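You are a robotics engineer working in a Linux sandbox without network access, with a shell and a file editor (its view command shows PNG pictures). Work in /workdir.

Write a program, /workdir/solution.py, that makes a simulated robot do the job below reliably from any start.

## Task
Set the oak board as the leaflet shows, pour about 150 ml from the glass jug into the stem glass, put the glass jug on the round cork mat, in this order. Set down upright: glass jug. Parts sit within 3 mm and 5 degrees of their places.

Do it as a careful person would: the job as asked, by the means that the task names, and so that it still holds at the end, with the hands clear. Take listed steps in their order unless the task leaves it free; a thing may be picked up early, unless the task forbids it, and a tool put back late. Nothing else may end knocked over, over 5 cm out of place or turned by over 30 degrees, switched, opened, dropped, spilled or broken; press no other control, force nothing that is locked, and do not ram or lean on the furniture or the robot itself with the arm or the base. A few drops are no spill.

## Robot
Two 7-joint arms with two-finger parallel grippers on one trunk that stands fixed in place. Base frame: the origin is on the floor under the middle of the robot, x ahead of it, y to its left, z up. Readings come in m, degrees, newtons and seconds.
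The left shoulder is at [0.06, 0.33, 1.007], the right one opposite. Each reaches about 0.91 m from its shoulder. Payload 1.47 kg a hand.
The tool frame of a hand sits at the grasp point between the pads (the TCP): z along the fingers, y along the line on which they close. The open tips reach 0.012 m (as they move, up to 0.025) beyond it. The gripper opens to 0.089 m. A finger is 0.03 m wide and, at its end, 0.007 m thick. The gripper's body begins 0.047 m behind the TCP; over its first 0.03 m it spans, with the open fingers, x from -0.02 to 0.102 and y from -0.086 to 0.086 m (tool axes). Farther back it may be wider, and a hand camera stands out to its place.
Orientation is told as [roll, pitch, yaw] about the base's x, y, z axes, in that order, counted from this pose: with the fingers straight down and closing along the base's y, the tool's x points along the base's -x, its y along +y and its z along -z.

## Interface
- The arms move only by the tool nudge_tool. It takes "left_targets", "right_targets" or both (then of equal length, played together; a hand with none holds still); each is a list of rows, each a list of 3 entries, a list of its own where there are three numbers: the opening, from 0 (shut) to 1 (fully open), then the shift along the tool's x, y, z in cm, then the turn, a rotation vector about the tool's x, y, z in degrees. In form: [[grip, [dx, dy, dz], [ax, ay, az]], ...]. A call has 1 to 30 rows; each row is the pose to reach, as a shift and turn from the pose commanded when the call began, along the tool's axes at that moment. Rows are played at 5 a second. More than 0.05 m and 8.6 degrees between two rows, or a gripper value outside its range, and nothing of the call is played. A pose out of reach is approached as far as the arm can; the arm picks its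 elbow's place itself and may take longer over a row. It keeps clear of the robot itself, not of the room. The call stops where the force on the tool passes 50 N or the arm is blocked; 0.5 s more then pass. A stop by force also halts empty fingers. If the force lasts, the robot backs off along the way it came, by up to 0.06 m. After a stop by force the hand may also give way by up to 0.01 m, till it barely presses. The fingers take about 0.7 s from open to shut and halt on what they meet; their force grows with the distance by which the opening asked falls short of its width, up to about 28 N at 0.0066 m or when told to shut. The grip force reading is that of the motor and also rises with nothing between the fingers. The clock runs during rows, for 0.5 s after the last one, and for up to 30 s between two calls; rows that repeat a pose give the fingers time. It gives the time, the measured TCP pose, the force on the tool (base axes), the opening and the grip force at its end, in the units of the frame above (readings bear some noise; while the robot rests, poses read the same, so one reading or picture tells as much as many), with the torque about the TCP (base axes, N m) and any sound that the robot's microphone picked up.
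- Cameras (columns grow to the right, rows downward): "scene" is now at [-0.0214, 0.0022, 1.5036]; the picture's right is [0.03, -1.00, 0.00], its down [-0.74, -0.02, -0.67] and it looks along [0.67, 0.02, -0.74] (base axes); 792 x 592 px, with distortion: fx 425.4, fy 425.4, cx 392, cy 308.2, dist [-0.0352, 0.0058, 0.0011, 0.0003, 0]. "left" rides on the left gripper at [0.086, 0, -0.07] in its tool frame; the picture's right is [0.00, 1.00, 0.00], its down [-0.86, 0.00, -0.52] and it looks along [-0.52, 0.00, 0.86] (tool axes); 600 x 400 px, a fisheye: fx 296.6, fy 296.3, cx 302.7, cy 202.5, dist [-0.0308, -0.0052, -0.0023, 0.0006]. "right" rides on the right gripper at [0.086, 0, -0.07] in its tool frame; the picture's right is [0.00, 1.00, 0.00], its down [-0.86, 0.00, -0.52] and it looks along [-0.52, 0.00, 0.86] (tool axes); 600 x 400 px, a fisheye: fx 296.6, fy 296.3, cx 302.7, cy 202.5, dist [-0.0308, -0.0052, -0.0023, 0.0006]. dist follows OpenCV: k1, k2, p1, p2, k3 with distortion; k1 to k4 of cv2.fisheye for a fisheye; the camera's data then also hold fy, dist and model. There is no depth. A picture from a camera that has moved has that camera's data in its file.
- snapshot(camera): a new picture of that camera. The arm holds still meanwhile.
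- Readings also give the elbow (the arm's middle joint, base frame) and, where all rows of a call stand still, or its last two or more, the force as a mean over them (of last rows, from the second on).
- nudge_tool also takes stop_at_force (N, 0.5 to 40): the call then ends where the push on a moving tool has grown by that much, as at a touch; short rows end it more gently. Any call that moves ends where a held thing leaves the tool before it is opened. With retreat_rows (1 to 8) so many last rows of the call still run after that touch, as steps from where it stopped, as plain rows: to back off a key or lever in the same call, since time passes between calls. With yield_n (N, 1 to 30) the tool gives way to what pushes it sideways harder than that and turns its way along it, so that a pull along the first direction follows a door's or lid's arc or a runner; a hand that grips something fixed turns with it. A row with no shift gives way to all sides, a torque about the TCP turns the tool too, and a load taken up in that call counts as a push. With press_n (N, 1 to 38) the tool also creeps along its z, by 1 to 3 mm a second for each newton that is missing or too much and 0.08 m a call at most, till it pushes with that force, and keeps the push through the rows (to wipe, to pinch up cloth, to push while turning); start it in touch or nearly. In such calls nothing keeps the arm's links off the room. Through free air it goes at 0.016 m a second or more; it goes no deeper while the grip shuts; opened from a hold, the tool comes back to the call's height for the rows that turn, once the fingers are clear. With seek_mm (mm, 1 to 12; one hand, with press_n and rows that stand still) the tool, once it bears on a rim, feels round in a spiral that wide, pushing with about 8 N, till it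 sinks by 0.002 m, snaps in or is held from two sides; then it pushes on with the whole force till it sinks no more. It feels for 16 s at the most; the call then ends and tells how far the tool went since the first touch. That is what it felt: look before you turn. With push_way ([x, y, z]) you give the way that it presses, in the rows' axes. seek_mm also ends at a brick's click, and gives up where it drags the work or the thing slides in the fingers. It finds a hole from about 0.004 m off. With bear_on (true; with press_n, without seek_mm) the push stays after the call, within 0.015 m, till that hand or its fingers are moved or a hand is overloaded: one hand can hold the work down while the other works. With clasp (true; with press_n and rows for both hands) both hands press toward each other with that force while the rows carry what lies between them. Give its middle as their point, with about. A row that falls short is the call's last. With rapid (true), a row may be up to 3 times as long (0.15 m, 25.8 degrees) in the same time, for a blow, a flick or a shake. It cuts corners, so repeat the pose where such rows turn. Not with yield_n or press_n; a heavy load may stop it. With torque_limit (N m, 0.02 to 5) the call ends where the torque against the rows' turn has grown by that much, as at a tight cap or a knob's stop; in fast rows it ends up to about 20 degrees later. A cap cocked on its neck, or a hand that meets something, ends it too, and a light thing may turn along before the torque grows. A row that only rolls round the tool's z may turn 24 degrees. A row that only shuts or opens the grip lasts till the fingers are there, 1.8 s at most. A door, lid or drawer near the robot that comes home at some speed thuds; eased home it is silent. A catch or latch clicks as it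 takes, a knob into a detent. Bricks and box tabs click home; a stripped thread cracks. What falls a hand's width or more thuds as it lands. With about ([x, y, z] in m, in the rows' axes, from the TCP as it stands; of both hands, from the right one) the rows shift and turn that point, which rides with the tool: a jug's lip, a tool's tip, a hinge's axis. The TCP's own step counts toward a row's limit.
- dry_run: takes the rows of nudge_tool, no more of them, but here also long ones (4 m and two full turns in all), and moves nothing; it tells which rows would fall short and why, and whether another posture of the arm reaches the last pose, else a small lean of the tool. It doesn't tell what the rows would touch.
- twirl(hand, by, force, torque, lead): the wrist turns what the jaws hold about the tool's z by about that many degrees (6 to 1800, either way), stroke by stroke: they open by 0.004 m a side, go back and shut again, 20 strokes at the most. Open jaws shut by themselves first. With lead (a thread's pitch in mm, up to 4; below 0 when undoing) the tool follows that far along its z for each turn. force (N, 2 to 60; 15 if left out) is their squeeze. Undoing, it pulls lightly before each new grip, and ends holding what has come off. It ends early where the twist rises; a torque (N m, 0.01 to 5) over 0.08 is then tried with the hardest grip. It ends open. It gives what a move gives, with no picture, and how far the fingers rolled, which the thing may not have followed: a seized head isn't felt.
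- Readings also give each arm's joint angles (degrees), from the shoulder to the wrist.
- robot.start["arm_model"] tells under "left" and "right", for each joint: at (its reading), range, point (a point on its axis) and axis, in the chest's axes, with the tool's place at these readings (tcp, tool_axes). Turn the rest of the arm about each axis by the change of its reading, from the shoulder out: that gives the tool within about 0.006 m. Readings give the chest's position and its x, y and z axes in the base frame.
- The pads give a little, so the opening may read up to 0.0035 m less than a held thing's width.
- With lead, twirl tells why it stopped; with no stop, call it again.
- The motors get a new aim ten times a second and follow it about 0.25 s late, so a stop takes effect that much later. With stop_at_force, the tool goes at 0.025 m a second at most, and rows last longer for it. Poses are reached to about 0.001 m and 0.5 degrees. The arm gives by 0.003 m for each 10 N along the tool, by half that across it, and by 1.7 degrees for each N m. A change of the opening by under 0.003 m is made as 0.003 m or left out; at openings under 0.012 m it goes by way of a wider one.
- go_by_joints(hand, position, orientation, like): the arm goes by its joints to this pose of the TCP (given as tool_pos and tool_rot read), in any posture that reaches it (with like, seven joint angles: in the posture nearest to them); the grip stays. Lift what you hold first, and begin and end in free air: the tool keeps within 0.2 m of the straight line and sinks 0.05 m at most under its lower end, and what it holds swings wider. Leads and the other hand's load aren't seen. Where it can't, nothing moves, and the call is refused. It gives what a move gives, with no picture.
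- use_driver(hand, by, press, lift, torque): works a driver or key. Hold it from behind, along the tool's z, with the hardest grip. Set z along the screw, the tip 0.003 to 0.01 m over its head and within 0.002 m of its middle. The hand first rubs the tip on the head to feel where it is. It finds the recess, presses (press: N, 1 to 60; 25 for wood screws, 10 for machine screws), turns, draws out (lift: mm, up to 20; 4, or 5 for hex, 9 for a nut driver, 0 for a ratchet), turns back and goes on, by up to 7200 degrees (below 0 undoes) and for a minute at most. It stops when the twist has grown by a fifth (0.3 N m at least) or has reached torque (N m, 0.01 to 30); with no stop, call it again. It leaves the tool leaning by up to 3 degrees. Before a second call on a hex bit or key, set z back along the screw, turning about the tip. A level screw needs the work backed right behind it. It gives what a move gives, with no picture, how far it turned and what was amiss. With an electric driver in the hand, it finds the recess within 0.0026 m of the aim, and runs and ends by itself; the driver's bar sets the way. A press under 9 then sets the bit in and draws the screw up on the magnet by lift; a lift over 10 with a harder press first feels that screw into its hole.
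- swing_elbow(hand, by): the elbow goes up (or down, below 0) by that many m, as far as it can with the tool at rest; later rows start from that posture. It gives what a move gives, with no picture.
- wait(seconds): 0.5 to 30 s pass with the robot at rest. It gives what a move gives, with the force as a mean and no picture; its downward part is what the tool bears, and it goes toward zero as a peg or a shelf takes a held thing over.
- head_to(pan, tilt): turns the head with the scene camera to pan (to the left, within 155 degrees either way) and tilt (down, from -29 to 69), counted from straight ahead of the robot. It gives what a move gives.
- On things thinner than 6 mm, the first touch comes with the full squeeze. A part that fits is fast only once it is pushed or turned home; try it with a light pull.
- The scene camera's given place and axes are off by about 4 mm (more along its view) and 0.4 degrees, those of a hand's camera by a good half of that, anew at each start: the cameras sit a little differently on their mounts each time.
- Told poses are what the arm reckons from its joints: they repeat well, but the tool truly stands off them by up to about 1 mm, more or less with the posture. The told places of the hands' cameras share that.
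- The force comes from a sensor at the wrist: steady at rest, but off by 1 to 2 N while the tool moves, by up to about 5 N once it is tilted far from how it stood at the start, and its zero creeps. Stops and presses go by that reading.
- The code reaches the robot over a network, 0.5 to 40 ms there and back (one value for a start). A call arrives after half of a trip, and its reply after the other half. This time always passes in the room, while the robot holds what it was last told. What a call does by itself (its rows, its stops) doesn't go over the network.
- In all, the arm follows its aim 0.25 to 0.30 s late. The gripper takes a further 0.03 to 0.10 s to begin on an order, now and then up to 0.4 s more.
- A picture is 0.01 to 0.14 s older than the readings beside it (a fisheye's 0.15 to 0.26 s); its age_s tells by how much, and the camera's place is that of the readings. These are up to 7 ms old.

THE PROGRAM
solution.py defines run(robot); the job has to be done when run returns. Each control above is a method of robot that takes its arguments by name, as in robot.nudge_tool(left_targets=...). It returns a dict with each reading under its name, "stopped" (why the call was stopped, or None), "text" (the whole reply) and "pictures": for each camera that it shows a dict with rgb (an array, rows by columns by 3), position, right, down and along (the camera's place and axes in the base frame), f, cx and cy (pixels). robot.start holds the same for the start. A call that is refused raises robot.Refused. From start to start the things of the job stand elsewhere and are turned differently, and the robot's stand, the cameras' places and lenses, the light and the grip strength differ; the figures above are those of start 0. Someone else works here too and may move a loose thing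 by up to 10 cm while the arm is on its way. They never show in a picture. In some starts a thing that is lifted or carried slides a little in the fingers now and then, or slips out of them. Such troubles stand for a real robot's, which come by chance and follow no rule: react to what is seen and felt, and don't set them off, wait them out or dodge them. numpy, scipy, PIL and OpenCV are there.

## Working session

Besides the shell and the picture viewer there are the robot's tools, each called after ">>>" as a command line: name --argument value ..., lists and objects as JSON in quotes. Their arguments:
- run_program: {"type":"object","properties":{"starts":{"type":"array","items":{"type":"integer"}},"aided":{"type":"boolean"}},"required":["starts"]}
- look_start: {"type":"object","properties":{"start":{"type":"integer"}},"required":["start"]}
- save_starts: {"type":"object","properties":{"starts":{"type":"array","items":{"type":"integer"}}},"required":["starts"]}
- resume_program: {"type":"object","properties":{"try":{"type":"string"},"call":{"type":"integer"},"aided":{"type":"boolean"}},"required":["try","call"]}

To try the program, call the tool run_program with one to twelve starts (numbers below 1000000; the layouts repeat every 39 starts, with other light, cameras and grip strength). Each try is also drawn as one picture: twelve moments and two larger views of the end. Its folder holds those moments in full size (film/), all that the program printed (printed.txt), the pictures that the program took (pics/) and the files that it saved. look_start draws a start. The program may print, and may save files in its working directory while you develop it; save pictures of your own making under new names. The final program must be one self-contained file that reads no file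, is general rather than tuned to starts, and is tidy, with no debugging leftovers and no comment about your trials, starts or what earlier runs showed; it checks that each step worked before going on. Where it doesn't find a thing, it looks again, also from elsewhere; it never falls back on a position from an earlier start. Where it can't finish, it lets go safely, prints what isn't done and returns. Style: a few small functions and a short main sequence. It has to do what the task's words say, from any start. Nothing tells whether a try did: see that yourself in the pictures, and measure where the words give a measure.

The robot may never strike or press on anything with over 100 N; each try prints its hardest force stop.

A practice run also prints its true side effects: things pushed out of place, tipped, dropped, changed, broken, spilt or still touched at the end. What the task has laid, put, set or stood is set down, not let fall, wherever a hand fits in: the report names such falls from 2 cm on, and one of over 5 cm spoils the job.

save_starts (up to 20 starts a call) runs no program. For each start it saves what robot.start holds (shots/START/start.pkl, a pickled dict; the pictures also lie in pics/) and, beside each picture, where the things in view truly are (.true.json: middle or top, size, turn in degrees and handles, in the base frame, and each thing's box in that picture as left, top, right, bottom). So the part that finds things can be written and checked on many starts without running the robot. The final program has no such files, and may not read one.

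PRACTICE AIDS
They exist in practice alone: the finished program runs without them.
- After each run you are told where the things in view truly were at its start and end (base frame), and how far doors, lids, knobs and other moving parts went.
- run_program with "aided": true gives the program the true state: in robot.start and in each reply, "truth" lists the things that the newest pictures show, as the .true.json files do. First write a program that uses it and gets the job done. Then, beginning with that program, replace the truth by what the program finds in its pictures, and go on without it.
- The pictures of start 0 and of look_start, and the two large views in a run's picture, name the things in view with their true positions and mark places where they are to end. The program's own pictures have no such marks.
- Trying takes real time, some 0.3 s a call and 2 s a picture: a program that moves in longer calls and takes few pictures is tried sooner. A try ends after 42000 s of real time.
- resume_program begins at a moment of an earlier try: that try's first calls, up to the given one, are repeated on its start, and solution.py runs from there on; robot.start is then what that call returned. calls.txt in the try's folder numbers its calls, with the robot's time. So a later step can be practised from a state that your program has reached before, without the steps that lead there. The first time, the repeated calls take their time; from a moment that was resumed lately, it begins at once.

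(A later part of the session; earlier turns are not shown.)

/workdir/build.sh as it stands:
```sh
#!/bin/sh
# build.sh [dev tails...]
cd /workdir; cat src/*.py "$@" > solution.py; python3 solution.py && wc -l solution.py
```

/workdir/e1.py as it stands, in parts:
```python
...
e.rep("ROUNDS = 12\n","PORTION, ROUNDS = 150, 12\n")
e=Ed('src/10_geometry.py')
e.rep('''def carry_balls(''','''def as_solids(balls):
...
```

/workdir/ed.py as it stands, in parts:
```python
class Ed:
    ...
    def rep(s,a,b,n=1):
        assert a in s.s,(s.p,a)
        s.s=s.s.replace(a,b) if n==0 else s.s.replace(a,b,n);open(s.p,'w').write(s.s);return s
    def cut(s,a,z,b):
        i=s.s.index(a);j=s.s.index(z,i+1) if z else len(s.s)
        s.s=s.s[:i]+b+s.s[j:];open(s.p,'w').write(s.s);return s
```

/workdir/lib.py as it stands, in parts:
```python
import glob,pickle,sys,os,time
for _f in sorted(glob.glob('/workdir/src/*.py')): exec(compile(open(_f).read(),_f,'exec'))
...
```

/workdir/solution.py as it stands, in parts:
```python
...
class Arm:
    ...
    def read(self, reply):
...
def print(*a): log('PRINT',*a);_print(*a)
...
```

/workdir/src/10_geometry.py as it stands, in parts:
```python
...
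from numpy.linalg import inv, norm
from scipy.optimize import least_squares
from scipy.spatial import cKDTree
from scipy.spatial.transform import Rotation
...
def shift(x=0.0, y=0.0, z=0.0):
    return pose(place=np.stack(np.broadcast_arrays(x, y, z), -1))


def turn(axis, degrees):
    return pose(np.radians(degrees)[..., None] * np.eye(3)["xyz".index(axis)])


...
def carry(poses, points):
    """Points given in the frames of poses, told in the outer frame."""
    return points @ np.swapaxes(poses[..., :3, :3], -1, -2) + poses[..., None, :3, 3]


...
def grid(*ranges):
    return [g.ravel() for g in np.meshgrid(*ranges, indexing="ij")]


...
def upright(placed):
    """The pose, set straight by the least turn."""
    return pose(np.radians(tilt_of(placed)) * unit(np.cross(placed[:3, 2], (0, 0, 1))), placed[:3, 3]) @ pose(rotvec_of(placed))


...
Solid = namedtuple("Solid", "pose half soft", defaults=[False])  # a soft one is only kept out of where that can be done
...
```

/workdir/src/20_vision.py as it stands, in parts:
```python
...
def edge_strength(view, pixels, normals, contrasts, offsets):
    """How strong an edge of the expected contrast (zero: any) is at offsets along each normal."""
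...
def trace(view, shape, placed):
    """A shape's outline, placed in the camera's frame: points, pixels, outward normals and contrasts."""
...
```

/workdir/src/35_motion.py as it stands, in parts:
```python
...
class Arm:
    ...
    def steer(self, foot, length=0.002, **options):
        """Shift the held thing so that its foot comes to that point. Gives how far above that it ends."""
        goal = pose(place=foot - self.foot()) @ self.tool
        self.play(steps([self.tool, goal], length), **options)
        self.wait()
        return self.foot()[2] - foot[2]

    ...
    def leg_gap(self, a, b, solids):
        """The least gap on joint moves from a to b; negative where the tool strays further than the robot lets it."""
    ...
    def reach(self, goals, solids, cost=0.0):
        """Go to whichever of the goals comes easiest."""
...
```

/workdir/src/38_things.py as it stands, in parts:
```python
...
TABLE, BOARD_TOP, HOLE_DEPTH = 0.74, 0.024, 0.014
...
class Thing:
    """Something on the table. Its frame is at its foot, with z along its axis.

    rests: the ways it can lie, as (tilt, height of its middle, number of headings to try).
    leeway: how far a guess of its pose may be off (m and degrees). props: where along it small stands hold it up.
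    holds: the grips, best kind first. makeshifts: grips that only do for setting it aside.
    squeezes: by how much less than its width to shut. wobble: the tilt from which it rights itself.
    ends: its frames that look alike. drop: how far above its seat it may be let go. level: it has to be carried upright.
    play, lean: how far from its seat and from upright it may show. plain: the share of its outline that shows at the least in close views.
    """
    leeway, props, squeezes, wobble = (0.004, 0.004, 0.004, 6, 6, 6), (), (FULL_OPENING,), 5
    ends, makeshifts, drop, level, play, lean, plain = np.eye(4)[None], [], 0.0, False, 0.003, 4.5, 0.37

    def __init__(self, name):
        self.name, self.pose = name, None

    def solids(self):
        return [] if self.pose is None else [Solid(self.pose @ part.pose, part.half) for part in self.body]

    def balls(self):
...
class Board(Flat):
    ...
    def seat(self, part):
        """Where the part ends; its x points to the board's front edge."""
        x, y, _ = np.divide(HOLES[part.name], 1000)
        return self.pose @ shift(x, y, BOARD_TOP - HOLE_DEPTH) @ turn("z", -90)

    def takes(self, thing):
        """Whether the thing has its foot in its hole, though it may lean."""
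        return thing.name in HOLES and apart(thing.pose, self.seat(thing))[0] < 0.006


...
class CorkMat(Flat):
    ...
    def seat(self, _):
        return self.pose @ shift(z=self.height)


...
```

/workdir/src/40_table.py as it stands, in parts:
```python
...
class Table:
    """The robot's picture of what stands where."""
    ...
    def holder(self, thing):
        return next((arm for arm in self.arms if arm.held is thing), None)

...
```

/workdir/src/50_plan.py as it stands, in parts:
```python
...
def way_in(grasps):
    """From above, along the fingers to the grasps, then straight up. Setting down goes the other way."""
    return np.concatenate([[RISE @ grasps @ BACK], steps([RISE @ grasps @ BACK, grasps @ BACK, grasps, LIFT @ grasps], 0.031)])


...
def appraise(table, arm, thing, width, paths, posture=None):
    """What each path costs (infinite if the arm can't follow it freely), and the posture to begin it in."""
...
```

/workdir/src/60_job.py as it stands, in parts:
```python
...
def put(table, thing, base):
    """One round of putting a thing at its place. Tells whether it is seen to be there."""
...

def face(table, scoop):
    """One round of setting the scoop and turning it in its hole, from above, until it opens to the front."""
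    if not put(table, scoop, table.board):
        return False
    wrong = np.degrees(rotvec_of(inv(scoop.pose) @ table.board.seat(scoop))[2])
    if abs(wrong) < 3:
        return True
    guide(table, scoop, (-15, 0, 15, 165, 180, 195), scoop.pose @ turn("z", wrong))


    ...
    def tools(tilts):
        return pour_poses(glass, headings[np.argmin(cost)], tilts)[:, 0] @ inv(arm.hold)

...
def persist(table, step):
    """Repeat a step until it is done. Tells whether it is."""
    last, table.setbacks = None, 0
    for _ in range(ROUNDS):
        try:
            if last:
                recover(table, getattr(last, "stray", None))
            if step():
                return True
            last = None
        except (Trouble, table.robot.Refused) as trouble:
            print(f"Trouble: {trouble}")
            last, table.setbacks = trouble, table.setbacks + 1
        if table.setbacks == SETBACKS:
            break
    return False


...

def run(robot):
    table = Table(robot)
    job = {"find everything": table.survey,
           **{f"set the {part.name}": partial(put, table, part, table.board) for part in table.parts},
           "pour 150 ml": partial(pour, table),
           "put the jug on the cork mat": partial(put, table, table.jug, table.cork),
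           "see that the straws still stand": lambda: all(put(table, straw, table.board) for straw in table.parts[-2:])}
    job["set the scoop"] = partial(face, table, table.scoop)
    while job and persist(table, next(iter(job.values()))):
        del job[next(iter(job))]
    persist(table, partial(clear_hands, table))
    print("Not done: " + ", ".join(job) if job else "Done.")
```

```bash
cd /workdir; ./build.sh; python3 -m pyflakes solution.py 2>&1 | head; python3 - <<'E'
import ast,re,collections
s=open('/workdir/solution.py').read();t=ast.parse(s)
w=collections.Counter(re.findall(r'[A-Za-z_]\w*',s))
names=[n.name for n in ast.walk(t) if isinstance(n,(ast.FunctionDef,ast.ClassDef))]+[n.id for n in ast.walk(t) if isinstance(n,ast.Name) and isinstance(n.ctx,ast.Store)]+[n.attr for n in ast.walk(t) if isinstance(n,ast.Attribute) and isinstance(n.ctx,ast.Store)]+[a.asname or a.name for n in ast.walk(t) if isinstance(n,(ast.Import,ast.ImportFrom)) for a in n.names]
print('used once:',sorted({n for n in names if w[n]<2}))
print('longest functions:',sorted([(n.end_lineno-n.lineno+1,n.name) for n in ast.walk(t) if isinstance(n,ast.FunctionDef)])[-6:])
L=s.split('\n');print({k:sum(len(l)>k for l in L) for k in (120,125,130,135,140)})
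E
grep -n '.\{131,\}' src/*.py
```

```text
1627 solution.py
python3.13: No module named pyflakes
used once: ['least_squares']
longest functions: [(18, 'seize'), (19, 'set_down'), (21, 'appraise'), (23, 'survey'), (26, 'pour'), (30, 'align')]
{120: 60, 125: 33, 130: 15, 135: 8, 140: 3}
src/20_vision.py:137:    strength = np.concatenate([edge_strength(view, *trace(view, shape, inv(view.pose) @ placed)[1:], np.zeros(1)) for view in views])
src/35_motion.py:120:            a, b = grid(np.flatnonzero(self.leg_gap(self.q, vias, solids) > margin), np.flatnonzero(self.leg_gap(vias, q, solids) > margin))
src/35_motion.py:188:        self.reach(tools, solids, higher / 20 + 2 * further + np.minimum(0.6 * hidden.sum(1), 3) + 5 * alike + low + self.dice.uniform(0, 0.5, len(low)))
src/38_things.py:35:    play, lean: how far from its seat and from upright it may show. plain: the share of its outline that shows at the least in close views.
src/38_things.py:167:            label, cork = (np.median(colours[..., part, :], -2) for part in (abs(points[:, 2] - 0.043) < 0.014, points[:, 2] > 0.065))
src/38_things.py:218:    bowl = np.array([(75.6, 14.6), (79, 21), (88, 28.5), (98, 32.4), (110, 34.3), (122, 34.7), (134, 34.4), (146, 33.4), (170, 31.5)])
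src/38_things.py:221:    inside = np.array([(74, 4), (75.5, 11), (78, 17), (82, 22.2), (88, 26.6), (98, 30.6), (110, 32.6), (122, 33), (134, 32.7), (170, 29.9)])
src/38_things.py:265:    handle = np.array([(-41, 0, 104), (-60, 0, 103), (-67.5, 0, 95), (-68.3, 0, 52), (-65, 0, 42), (-58, 0, 38), (-39, 0, 29.5)]) / 1000
src/40_table.py:33:        return [thing for thing in self.loose if thing.pose is not None and not self.holder(thing) and not self.board.takes(thing)]
src/40_table.py:37:        return [Solid(shift(*(perch @ shift(z=z))[:2, 3], TABLE + 0.01) @ turn("z", np.degrees(np.arctan2(perch[1, 2], perch[0, 2]))),
src/40_table.py:69:        """Some poses in which the thing would rest on a mat with room round it; the cork mat is not for the jug yet, nor for what rolls."""
src/40_table.py:231:        slid = self.shown and norm(carry(seen - arm.tool @ arm.hold, np.outer((0, thing.height), (0, 0, 1))), axis=1).max() > slack
src/50_plan.py:125:    """How to take a standing thing at its top from one of those sides and move it to the goal, or part of the way; and the steps of that."""
src/50_plan.py:131:        cost, starts = appraise(table, arm, thing, thing.top.width, np.concatenate([way_in(tools[0])[:-4], tools, way_in(tools[-1])[-5::-1]]))
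src/60_job.py:95:    if all(arm.steer(foot - (0, 0, beyond), 0.0012, stop_at_force=force) > beyond + short for force, short in ((2, 0.003), (3, 0.02))):
```

```bash
cd /workdir && cp -r src src_bak9 && grep -n '.\{121,130\}$' src/*.py | awk -F: '{l=$0; sub(/^[^:]*:[^:]*:/,"",l); if(length(l)<=130 && length(l)>120) print}' | sed 's/^src\///' | cut -c1-170
```

```text
10_geometry.py:72:    return pose(np.radians(tilt_of(placed)) * unit(np.cross(placed[:3, 2], (0, 0, 1))), placed[:3, 3]) @ pose(rotvec_of(placed))
22_shapes.py:7:REDDER, GREENER, WARMER, GLASSY, HAZY = np.array([2.2, -2.2, 0]), (-3.5, 3.5, 0), (7, 0, -7), (-10, 0, 14), (-4.5, 0, 14)
22_shapes.py:23:    return [np.vstack(part) for part in zip(*(line(a, b, int(norm(b - a) / step)) for a, b in zip(corners, corners[1:])))]
22_shapes.py:91:        self.probes = np.column_stack([inner * np.cos(a), inner * np.sin(a), z]), np.column_stack([0 * z, outer, z]), rows[:, 3:]
30_arm.py:4:FULL_OPENING, SLACK, ROOM = 0.089, 0.012, 0.025  # slack: by how much the fingers open beyond a thing; room: kept on the way
30_arm.py:66:            step = (rows @ np.linalg.solve(np.swapaxes(rows, -1, -2) @ rows + 2e-5 * np.eye(6), miss[..., None]))[..., 0]
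30_arm.py:91:        return np.where(room < 4, np.inf, (np.maximum(0, 25 - room) / 18) ** 2 + 0.2 * q[..., 2] ** 2 + 0.05 * q[..., 4] ** 2)
30_arm.py:98:        centres = [(shoulder + points[..., 2, :]) / 2, elbow, bend, (2 * bend + wrist) / 3, (bend + 2 * wrist) / 3, wrist]
35_motion.py:121:            length = norm(vias[a] - self.q, axis=1) + norm(vias[b] - vias[a], axis=1) + norm(q - vias[b], axis=1) + 2 * (a != b)
35_motion.py:178:        """A picture of the spot from about that distance and elevation, with little in the way, and across those directions."""
35_motion.py:179:        heading, higher, further, roll = grid(np.arange(-120, 121, 15), (0, 12, 24), (1, 1.35, 1.8, 2.4), (0, 90, 180, 270))
35_motion.py:183:        tall = [solid for solid in solids if not solid.soft and distance(solid, spot) > 0 and solid.pose[2, 3] > TABLE + 0.015]
38_things.py:16:    return Grips(width, shift(z=height) @ hand_turn(0, pitch) @ shift(aside, 0, inset - tip_reach(width)) @ turn("z", flip))
38_things.py:34:    ends: its frames that look alike. drop: how far above its seat it may be let go. level: it has to be carried upright.
38_things.py:60:                         lambda x, view, _: inv(view.pose) @ self.nudged(guess, x), np.multiply(self.leeway, loose), spans)
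38_things.py:86:            tries = self.nudged(poses, dice.normal(0, self.leeway, (30, 1, 6)) * LEVEL * np.linspace(0, size, 30)[:, None, None])
38_things.py:115:    shape = Plank((*oblong(shift(z=BOARD_TOP), 0.32, 0.16), (3, 0, -6)), rims + 3 * [rim for rim in rims if len(rim[0]) < 20])
38_things.py:155:                            ([(68, 16.6), (84.5, 17.7)], WARMER, LINE, CAP), ([(11, 16.6), (27, 16.6)], ANY, LINE, OPEN)])
38_things.py:186:    shape = Lump([([(-0.6, 9.7), (0, 10.5), (2, 12.5), (4, 13.6), (7, 14.2), (12, 13.4), (15.5, 12), (19, 10), (22, 7.7),
38_things.py:207:    lip = Drawing([(*polyline(arc, 0.0005), ANY), (*polyline(cut, 0.001), ANY), (*polyline(cut * (1, -1, 1), 0.001), ANY)], 0.15)
38_things.py:210:        self.pose = max(self.pose @ turn("z", np.arange(0, 360, 1.5)), key=lambda spun: sharpness(self.lip, views, spun))
38_things.py:224:        """The millilitres in it, from how far up its near wall is pink and in shade; the surface is lighter, or glares."""
38_things.py:269:    shape = Lathe([([(4, 31.5), (60, 33.2)], 1.5 * REDDER, LINE, OPEN), ([(85, 36.7), (120, 37.9)], HAZY, OPEN, RIM)], 0.03)
38_things.py:270:    drained = Lathe(4 * [([(4, 31.5), (16, 31.9)], PINKER, LINE, OPEN)] + [([(45, 35.3), (120, 37.9)], HAZY, OPEN, RIM)], 0.03)
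38_things.py:283:            inner, on, outer = (sample(view.soft, view.project(middles + r * aside)) @ GLASSY for r in (0.0023, 0.0053, 0.0083))
40_table.py:41:        return [Solid(shift(1.2, 0, TABLE - 0.2), (1, 1, 0.2)), *self.props(), *(s for flat in self.flats for s in flat.solids())]
40_table.py:48:        """All that an arm has to keep clear of. Tall things that aren't found yet count with all the room they may take,
40_table.py:51:                                              (self.leaflet, Solid(shift(1, 0, TABLE), (0.38, 0.4, 0.28)))) if thing.pose is None]
40_table.py:76:        cost = 0.05 * apart(poses, thing.pose)[0] - room - 0.005 * (tilt_of(poses) < 1) + dice.uniform(0, 0.02, len(poses))
40_table.py:82:        placed, share = thing.search(views, self.spots(centre, radius, thing, 0.008 if thing in self.loose else 0.012), hunches)
40_table.py:86:            riders = [part for part in self.parts if thing is self.board and part.pose is not None and thing.takes(part)]
40_table.py:153:        """Correct a thing's pose from new views. Tells whether they show it there; against the board, less has to show."""
40_table.py:173:            near = [self.bare(view, thing) for view in views if apart(view.pose, thing.pose)[0] < 0.45 and thing not in without]
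40_table.py:214:    """Both hands' cameras on a held thing; the other hand's stands at the side, to see it sag and swing between the pads."""
40_table.py:218:        view = self.helper.peek(arm.foot(), 0.12 + arm.held.height / 3, 20, table.solids(self.helper), arm.tool[:3, :3:2].T)
40_table.py:223:        """Whether an end of the thing is seen further than slack from where it should be. If so, what is seen counts."""
50_plan.py:13:    return np.concatenate([[RISE @ grasps @ BACK], steps([RISE @ grasps @ BACK, grasps @ BACK, grasps, LIFT @ grasps], 0.031)])
50_plan.py:42:    return out + arm.dice.uniform(0, 0.7 * table.setbacks, len(out)), starts  # after setbacks, other ways get their turn
50_plan.py:76:    back, up = np.interp(tilts, (0, 30), (0.06, 0.008)), np.interp(tilts, (30, 45, 60, 85), (0.065, 0.042, 0.029, 0.018))
50_plan.py:86:    free, steady = gap > 0.008, (np.abs(grasps[:, 1, 1]) < 0.4) & (grasps[:, 2, 2] > -0.55)  # else it swings between the pads
50_plan.py:89:        last = setting_down(table, jug, table.cork.seat(jug) @ SPINS, arm, width, grasps[steady], placed)[0].min(1, keepdims=True)
50_plan.py:118:                best = min(best, Plan(cost[i], arm, hold.width, placed, grasps[i], starts[i]), key=lambda plan: plan.cost)
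60_job.py:138:    """Set the held thing down on a free spot or where it was; if it hangs so that nothing else will do, a little aslant."""
60_job.py:140:    if not any(set_down(table, arm, spot @ SPINS @ pose(slant * across)) for slant in (0, 5, -5, 10, -10) for spot in spots):
60_job.py:150:    for spot in sorted(table.parking(thing), key=lambda spot: max(EASY, plan_pick(table, thing, spot, afterwards).cost)):
```

```bash
cd /workdir && python3 - <<'E'
from ed import Ed
Ed('src/10_geometry.py').rep("from scipy.optimize import least_squares\n","")
Ed('src/20_vision.py').rep('''    strength = np.concatenate([edge_strength(view, *trace(view, shape, inv(view.pose) @ placed)[1:], np.zeros(1)) for view in views])
''','''    strength = np.concatenate([edge_strength(view, *trace(view, shape, inv(view.pose) @ placed)[1:], np.zeros(1))
                               for view in views])
''')
e=Ed('src/35_motion.py')
e.rep('''            a, b = grid(np.flatnonzero(self.leg_gap(self.q, vias, solids) > margin), np.flatnonzero(self.leg_gap(vias, q, solids) > margin))
''','''            a, b = grid(np.flatnonzero(self.leg_gap(self.q, vias, solids) > margin),
                        np.flatnonzero(self.leg_gap(vias, q, solids) > margin))
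''')
e.rep('''        self.reach(tools, solids, higher / 20 + 2 * further + np.minimum(0.6 * hidden.sum(1), 3) + 5 * alike + low + self.dice.uniform(0, 0.5, len(low)))
''','''        cost = higher / 20 + 2 * further + np.minimum(0.6 * hidden.sum(1), 3) + 5 * alike + low
        self.reach(tools, solids, cost + self.dice.uniform(0, 0.5, len(cost)))
''')
e=Ed('src/38_things.py')
e.cut('''    rests: the ways it can lie''','''    """
    leeway, props''','''    height, shape, body: its size, its looks, and the solids that it fills.
    rests: the ways it can lie, as (tilt, height of its middle, number of headings to try).
    ends: its frames that look alike.
    props: where along it small stands hold it up.
    leeway: how far a guess of its pose may be off (m and degrees).
    plain: the share of its outline that shows at the least in close views.
    wobble: the tilt from which it rights itself.
    holds, makeshifts, top: its grips, best kind first; those that only do for setting it aside; those for guiding it.
    squeezes: by how much less than its width to shut.
    level: whether it has to be carried upright.
    drop: how far above its seat it may be let go.
    play, lean: how far from its seat and from upright it may show.
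''')
e.rep('''            label, cork = (np.median(colours[..., part, :], -2) for part in (abs(points[:, 2] - 0.043) < 0.014, points[:, 2] > 0.065))
''','''            label, cork = (np.median(colours[..., part, :], -2)
                           for part in (abs(points[:, 2] - 0.043) < 0.014, points[:, 2] > 0.065))
''')
e.rep("(122, 34.7), (134, 34.4), (146, 33.4), (170, 31.5)])","(122, 34.7), (134, 34.4),\n                     (146, 33.4), (170, 31.5)])")
e.rep("(110, 32.6), (122, 33), (134, 32.7), (170, 29.9)])","(110, 32.6), (122, 33),\n                       (134, 32.7), (170, 29.9)])")
e.rep("(-65, 0, 42), (-58, 0, 38), (-39, 0, 29.5)]) / 1000","(-65, 0, 42), (-58, 0, 38),\n                       (-39, 0, 29.5)]) / 1000")
e=Ed('src/40_table.py')
e.rep("        return [thing for thing in self.loose if thing.pose is not None and not self.holder(thing) and not self.board.takes(thing)]","        return [thing for thing in self.loose\n                if thing.pose is not None and not self.holder(thing) and not self.board.takes(thing)]")
e.rep('''        return [Solid(shift(*(perch @ shift(z=z))[:2, 3], TABLE + 0.01) @ turn("z", np.degrees(np.arctan2(perch[1, 2], perch[0, 2]))),
                      (0.005, 0.011, 0.01)) for thing, perch in self.perches.items() for z in thing.props]''','''        return [Solid(shift(*(perch @ shift(z=z))[:2, 3], TABLE + 0.01)
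                      @ turn("z", np.degrees(np.arctan2(perch[1, 2], perch[0, 2]))), (0.005, 0.011, 0.01))
                for thing, perch in self.perches.items() for z in thing.props]''')
e.rep('''with room round it; the cork mat is not for the jug yet, nor for what rolls."""''','''with room round it.
        The cork mat is not for the jug yet, nor for what rolls."""''')
e.rep('''        slid = self.shown and norm(carry(seen - arm.tool @ arm.hold, np.outer((0, thing.height), (0, 0, 1))), axis=1).max() > slack
''','''        ends = np.outer((0, thing.height), (0, 0, 1))
        slid = self.shown and norm(carry(seen - arm.tool @ arm.hold, ends), axis=1).max() > slack
''')
e=Ed('src/50_plan.py')
e.rep('''and move it to the goal, or part of the way; and the steps of that."""''','''and move it to the goal,
    or part of the way; and the steps of that."""''')
e.rep('''        cost, starts = appraise(table, arm, thing, thing.top.width, np.concatenate([way_in(tools[0])[:-4], tools, way_in(tools[-1])[-5::-1]]))
''','''        paths = np.concatenate([way_in(tools[0])[:-4], tools, way_in(tools[-1])[-5::-1]])
        cost, starts = appraise(table, arm, thing, thing.top.width, paths)
''')
e=Ed('src/60_job.py')
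e.rep('''    if all(arm.steer(foot - (0, 0, beyond), 0.0012, stop_at_force=force) > beyond + short for force, short in ((2, 0.003), (3, 0.02))):
''','''    if all(arm.steer(foot - (0, 0, beyond), 0.0012, stop_at_force=force) > beyond + short
           for force, short in ((2, 0.003), (3, 0.02))):
''')
e.rep('''        except (Trouble, table.robot.Refused) as trouble:''','''        except (Trouble, table.robot.Refused, ValueError) as trouble:''')
e.cut("def run(robot):",None,'''def steps_of(table):
    """The steps of the job by name, in their order."""
    job = {"find everything": table.survey}
    for part in table.parts:
        job[f"set the {part.name}"] = partial(face if part is table.scoop else put, table, part, table.board)
    job["pour 150 ml"] = partial(pour, table)
    job["put the jug on the cork mat"] = partial(put, table, table.jug, table.cork)
    job["see that the straws still stand"] = lambda: all(put(table, straw, table.board) for straw in table.parts[-2:])
    return job


def run(robot):
    table = Table(robot)
    job = steps_of(table)
    undone = list(job)
    while undone and persist(table, job[undone[0]]):
        undone.pop(0)
    if not persist(table, partial(clear_hands, table)):
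        undone.append("clear the hands")
    print("Not done: " + ", ".join(undone) if undone else "Done.")
''')
e.rep("def face(table, scoop):","def face(table, scoop, board):").rep("if not put(table, scoop, table.board):","if not put(table, scoop, board):").rep("inv(scoop.pose) @ table.board.seat(scoop)","inv(scoop.pose) @ board.seat(scoop)")
E
sed -i 's/^import glob,pickle,sys,os,time$/import glob,pickle,sys,os,time\nfrom scipy.optimize import least_squares/' lib.py
./build.sh; grep -n "^$" -c solution.py; python3 - <<'E'
import re
s=open('/workdir/solution.py').read()
print('3+ blank lines:',[s[:m.start()].count('\n')+1 for m in re.finditer(r'\n{4,}',s)])
for m in re.finditer(r'\n\n?(?=(def |class |# -----))',s):
    if s[m.start()-1]!='\n' and not s[:m.start()].rsplit('\n',1)[-1].startswith('# ----'): print('spacing',s[:m.end()].count('\n')+1)
E
grep -n "start\|open(\|trial\|run " solution.py | grep -v "starts\|start\[" | cut -c1-120; (time python3 t.py 3 22) 2>&1 | cut -c1-250
```

```text
1654 solution.py
311
3+ blank lines: [484]
spacing 386
341:            run = np.r_[0, np.cumsum(np.hypot(np.diff(z), np.diff(radius)))]
415:    def __init__(self, start, side):
501:        self.robot, self.side, self.chain = robot, side, Chain(robot.start, side)
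504:        self.read(robot.start)
1226:def way_over(start, end):
1228:    start, end = np.broadcast_arrays(start, end)
1229:    return [start, *(shift(z=TABLE + 0.31 - low[..., 2, 3]) @ low for low in (start, end)), end]
3 [974s 160p cpu 119] ses:r1.2 hem:r1.2 chi:r1.3 goj:r1.2 str:r3.8 sco:r1.8 gla:l3.4 red:l3.5 gre:l2.0 jug(62):l2.8* jug:l3.4 
22 [1056s 167p cpu 154] ses:r1.2 hem:r1.2 chi:r1.2 goj:r1.2 str:r3.9 sco:r1.6 gla(51):l3.1* gla:l1.4 red:l2.9 gre:l2.0 jug(62):l3.3* jug:l3.2 

real	2m34.312s
user	4m28.931s
sys	0m2.879s
```

```bash
cd /workdir && python3 - <<'E'
import glob,re
fs=sorted(glob.glob('src/*.py'))
for i,f in enumerate(fs):
    s=open(f).read().strip('\n')+'\n'
    s=re.sub(r'\n{4,}','\n\n\n',s)
    open(f,'w').write(('\n\n' if i else '')+s)
E
./build.sh; grep -n -B3 "^# -----" solution.py | cut -c1-60 | head -50; tail -22 solution.py; cp solution.py final_048.py
```

```text
1654 solution.py
22-        self.stray = stray
23-
24-
25:# -------------------------------------------------------
--
119-    return np.concatenate([centres, np.broadcast_to(ball
120-
121-
122:# ------------------------------------------------------
--
259-    return np.sum(strength / (strength + shape.faint)) /
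260-
261-
262:# ------------------------------------------------------
--
384-        return points, np.cross(sight, outward), np.tile
385-
386-
387:# ------------------------------------------------------
--
676-        return self.look()
677-
678-
679:# ------------------------------------------------------
--
972-        self.pose = spun[np.argmax(shine)]
973-
974-
975:# ------------------------------------------------------
--
1210-        return slid
1211-
1212-
1213:# -----------------------------------------------------
--
1347-    raise Trouble(f"no way to the top of the {thing.nam
1348-
1349-
1350:# -----------------------------------------------------
--
1512-    let_go(plan.arm, thing.pose @ way[-1])
1513-
1514-
1515:# -----------------------------------------------------


def steps_of(table):
    """The steps of the job by name, in their order."""
    job = {"find everything": table.survey}
    for part in table.parts:
        job[f"set the {part.name}"] = partial(face if part is table.scoop else put, table, part, table.board)
    job["pour 150 ml"] = partial(pour, table)
    job["put the jug on the cork mat"] = partial(put, table, table.jug, table.cork)
    job["see that the straws still stand"] = lambda: all(put(table, straw, table.board) for straw in table.parts[-2:])
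    return job


def run(robot):
    table = Table(robot)
    job = steps_of(table)
    undone = list(job)
    while undone and persist(table, job[undone[0]]):
        undone.pop(0)
    if not persist(table, partial(clear_hands, table)):
        undone.append("clear the hands")
    print("Not done: " + ", ".join(undone) if undone else "Done.")
```

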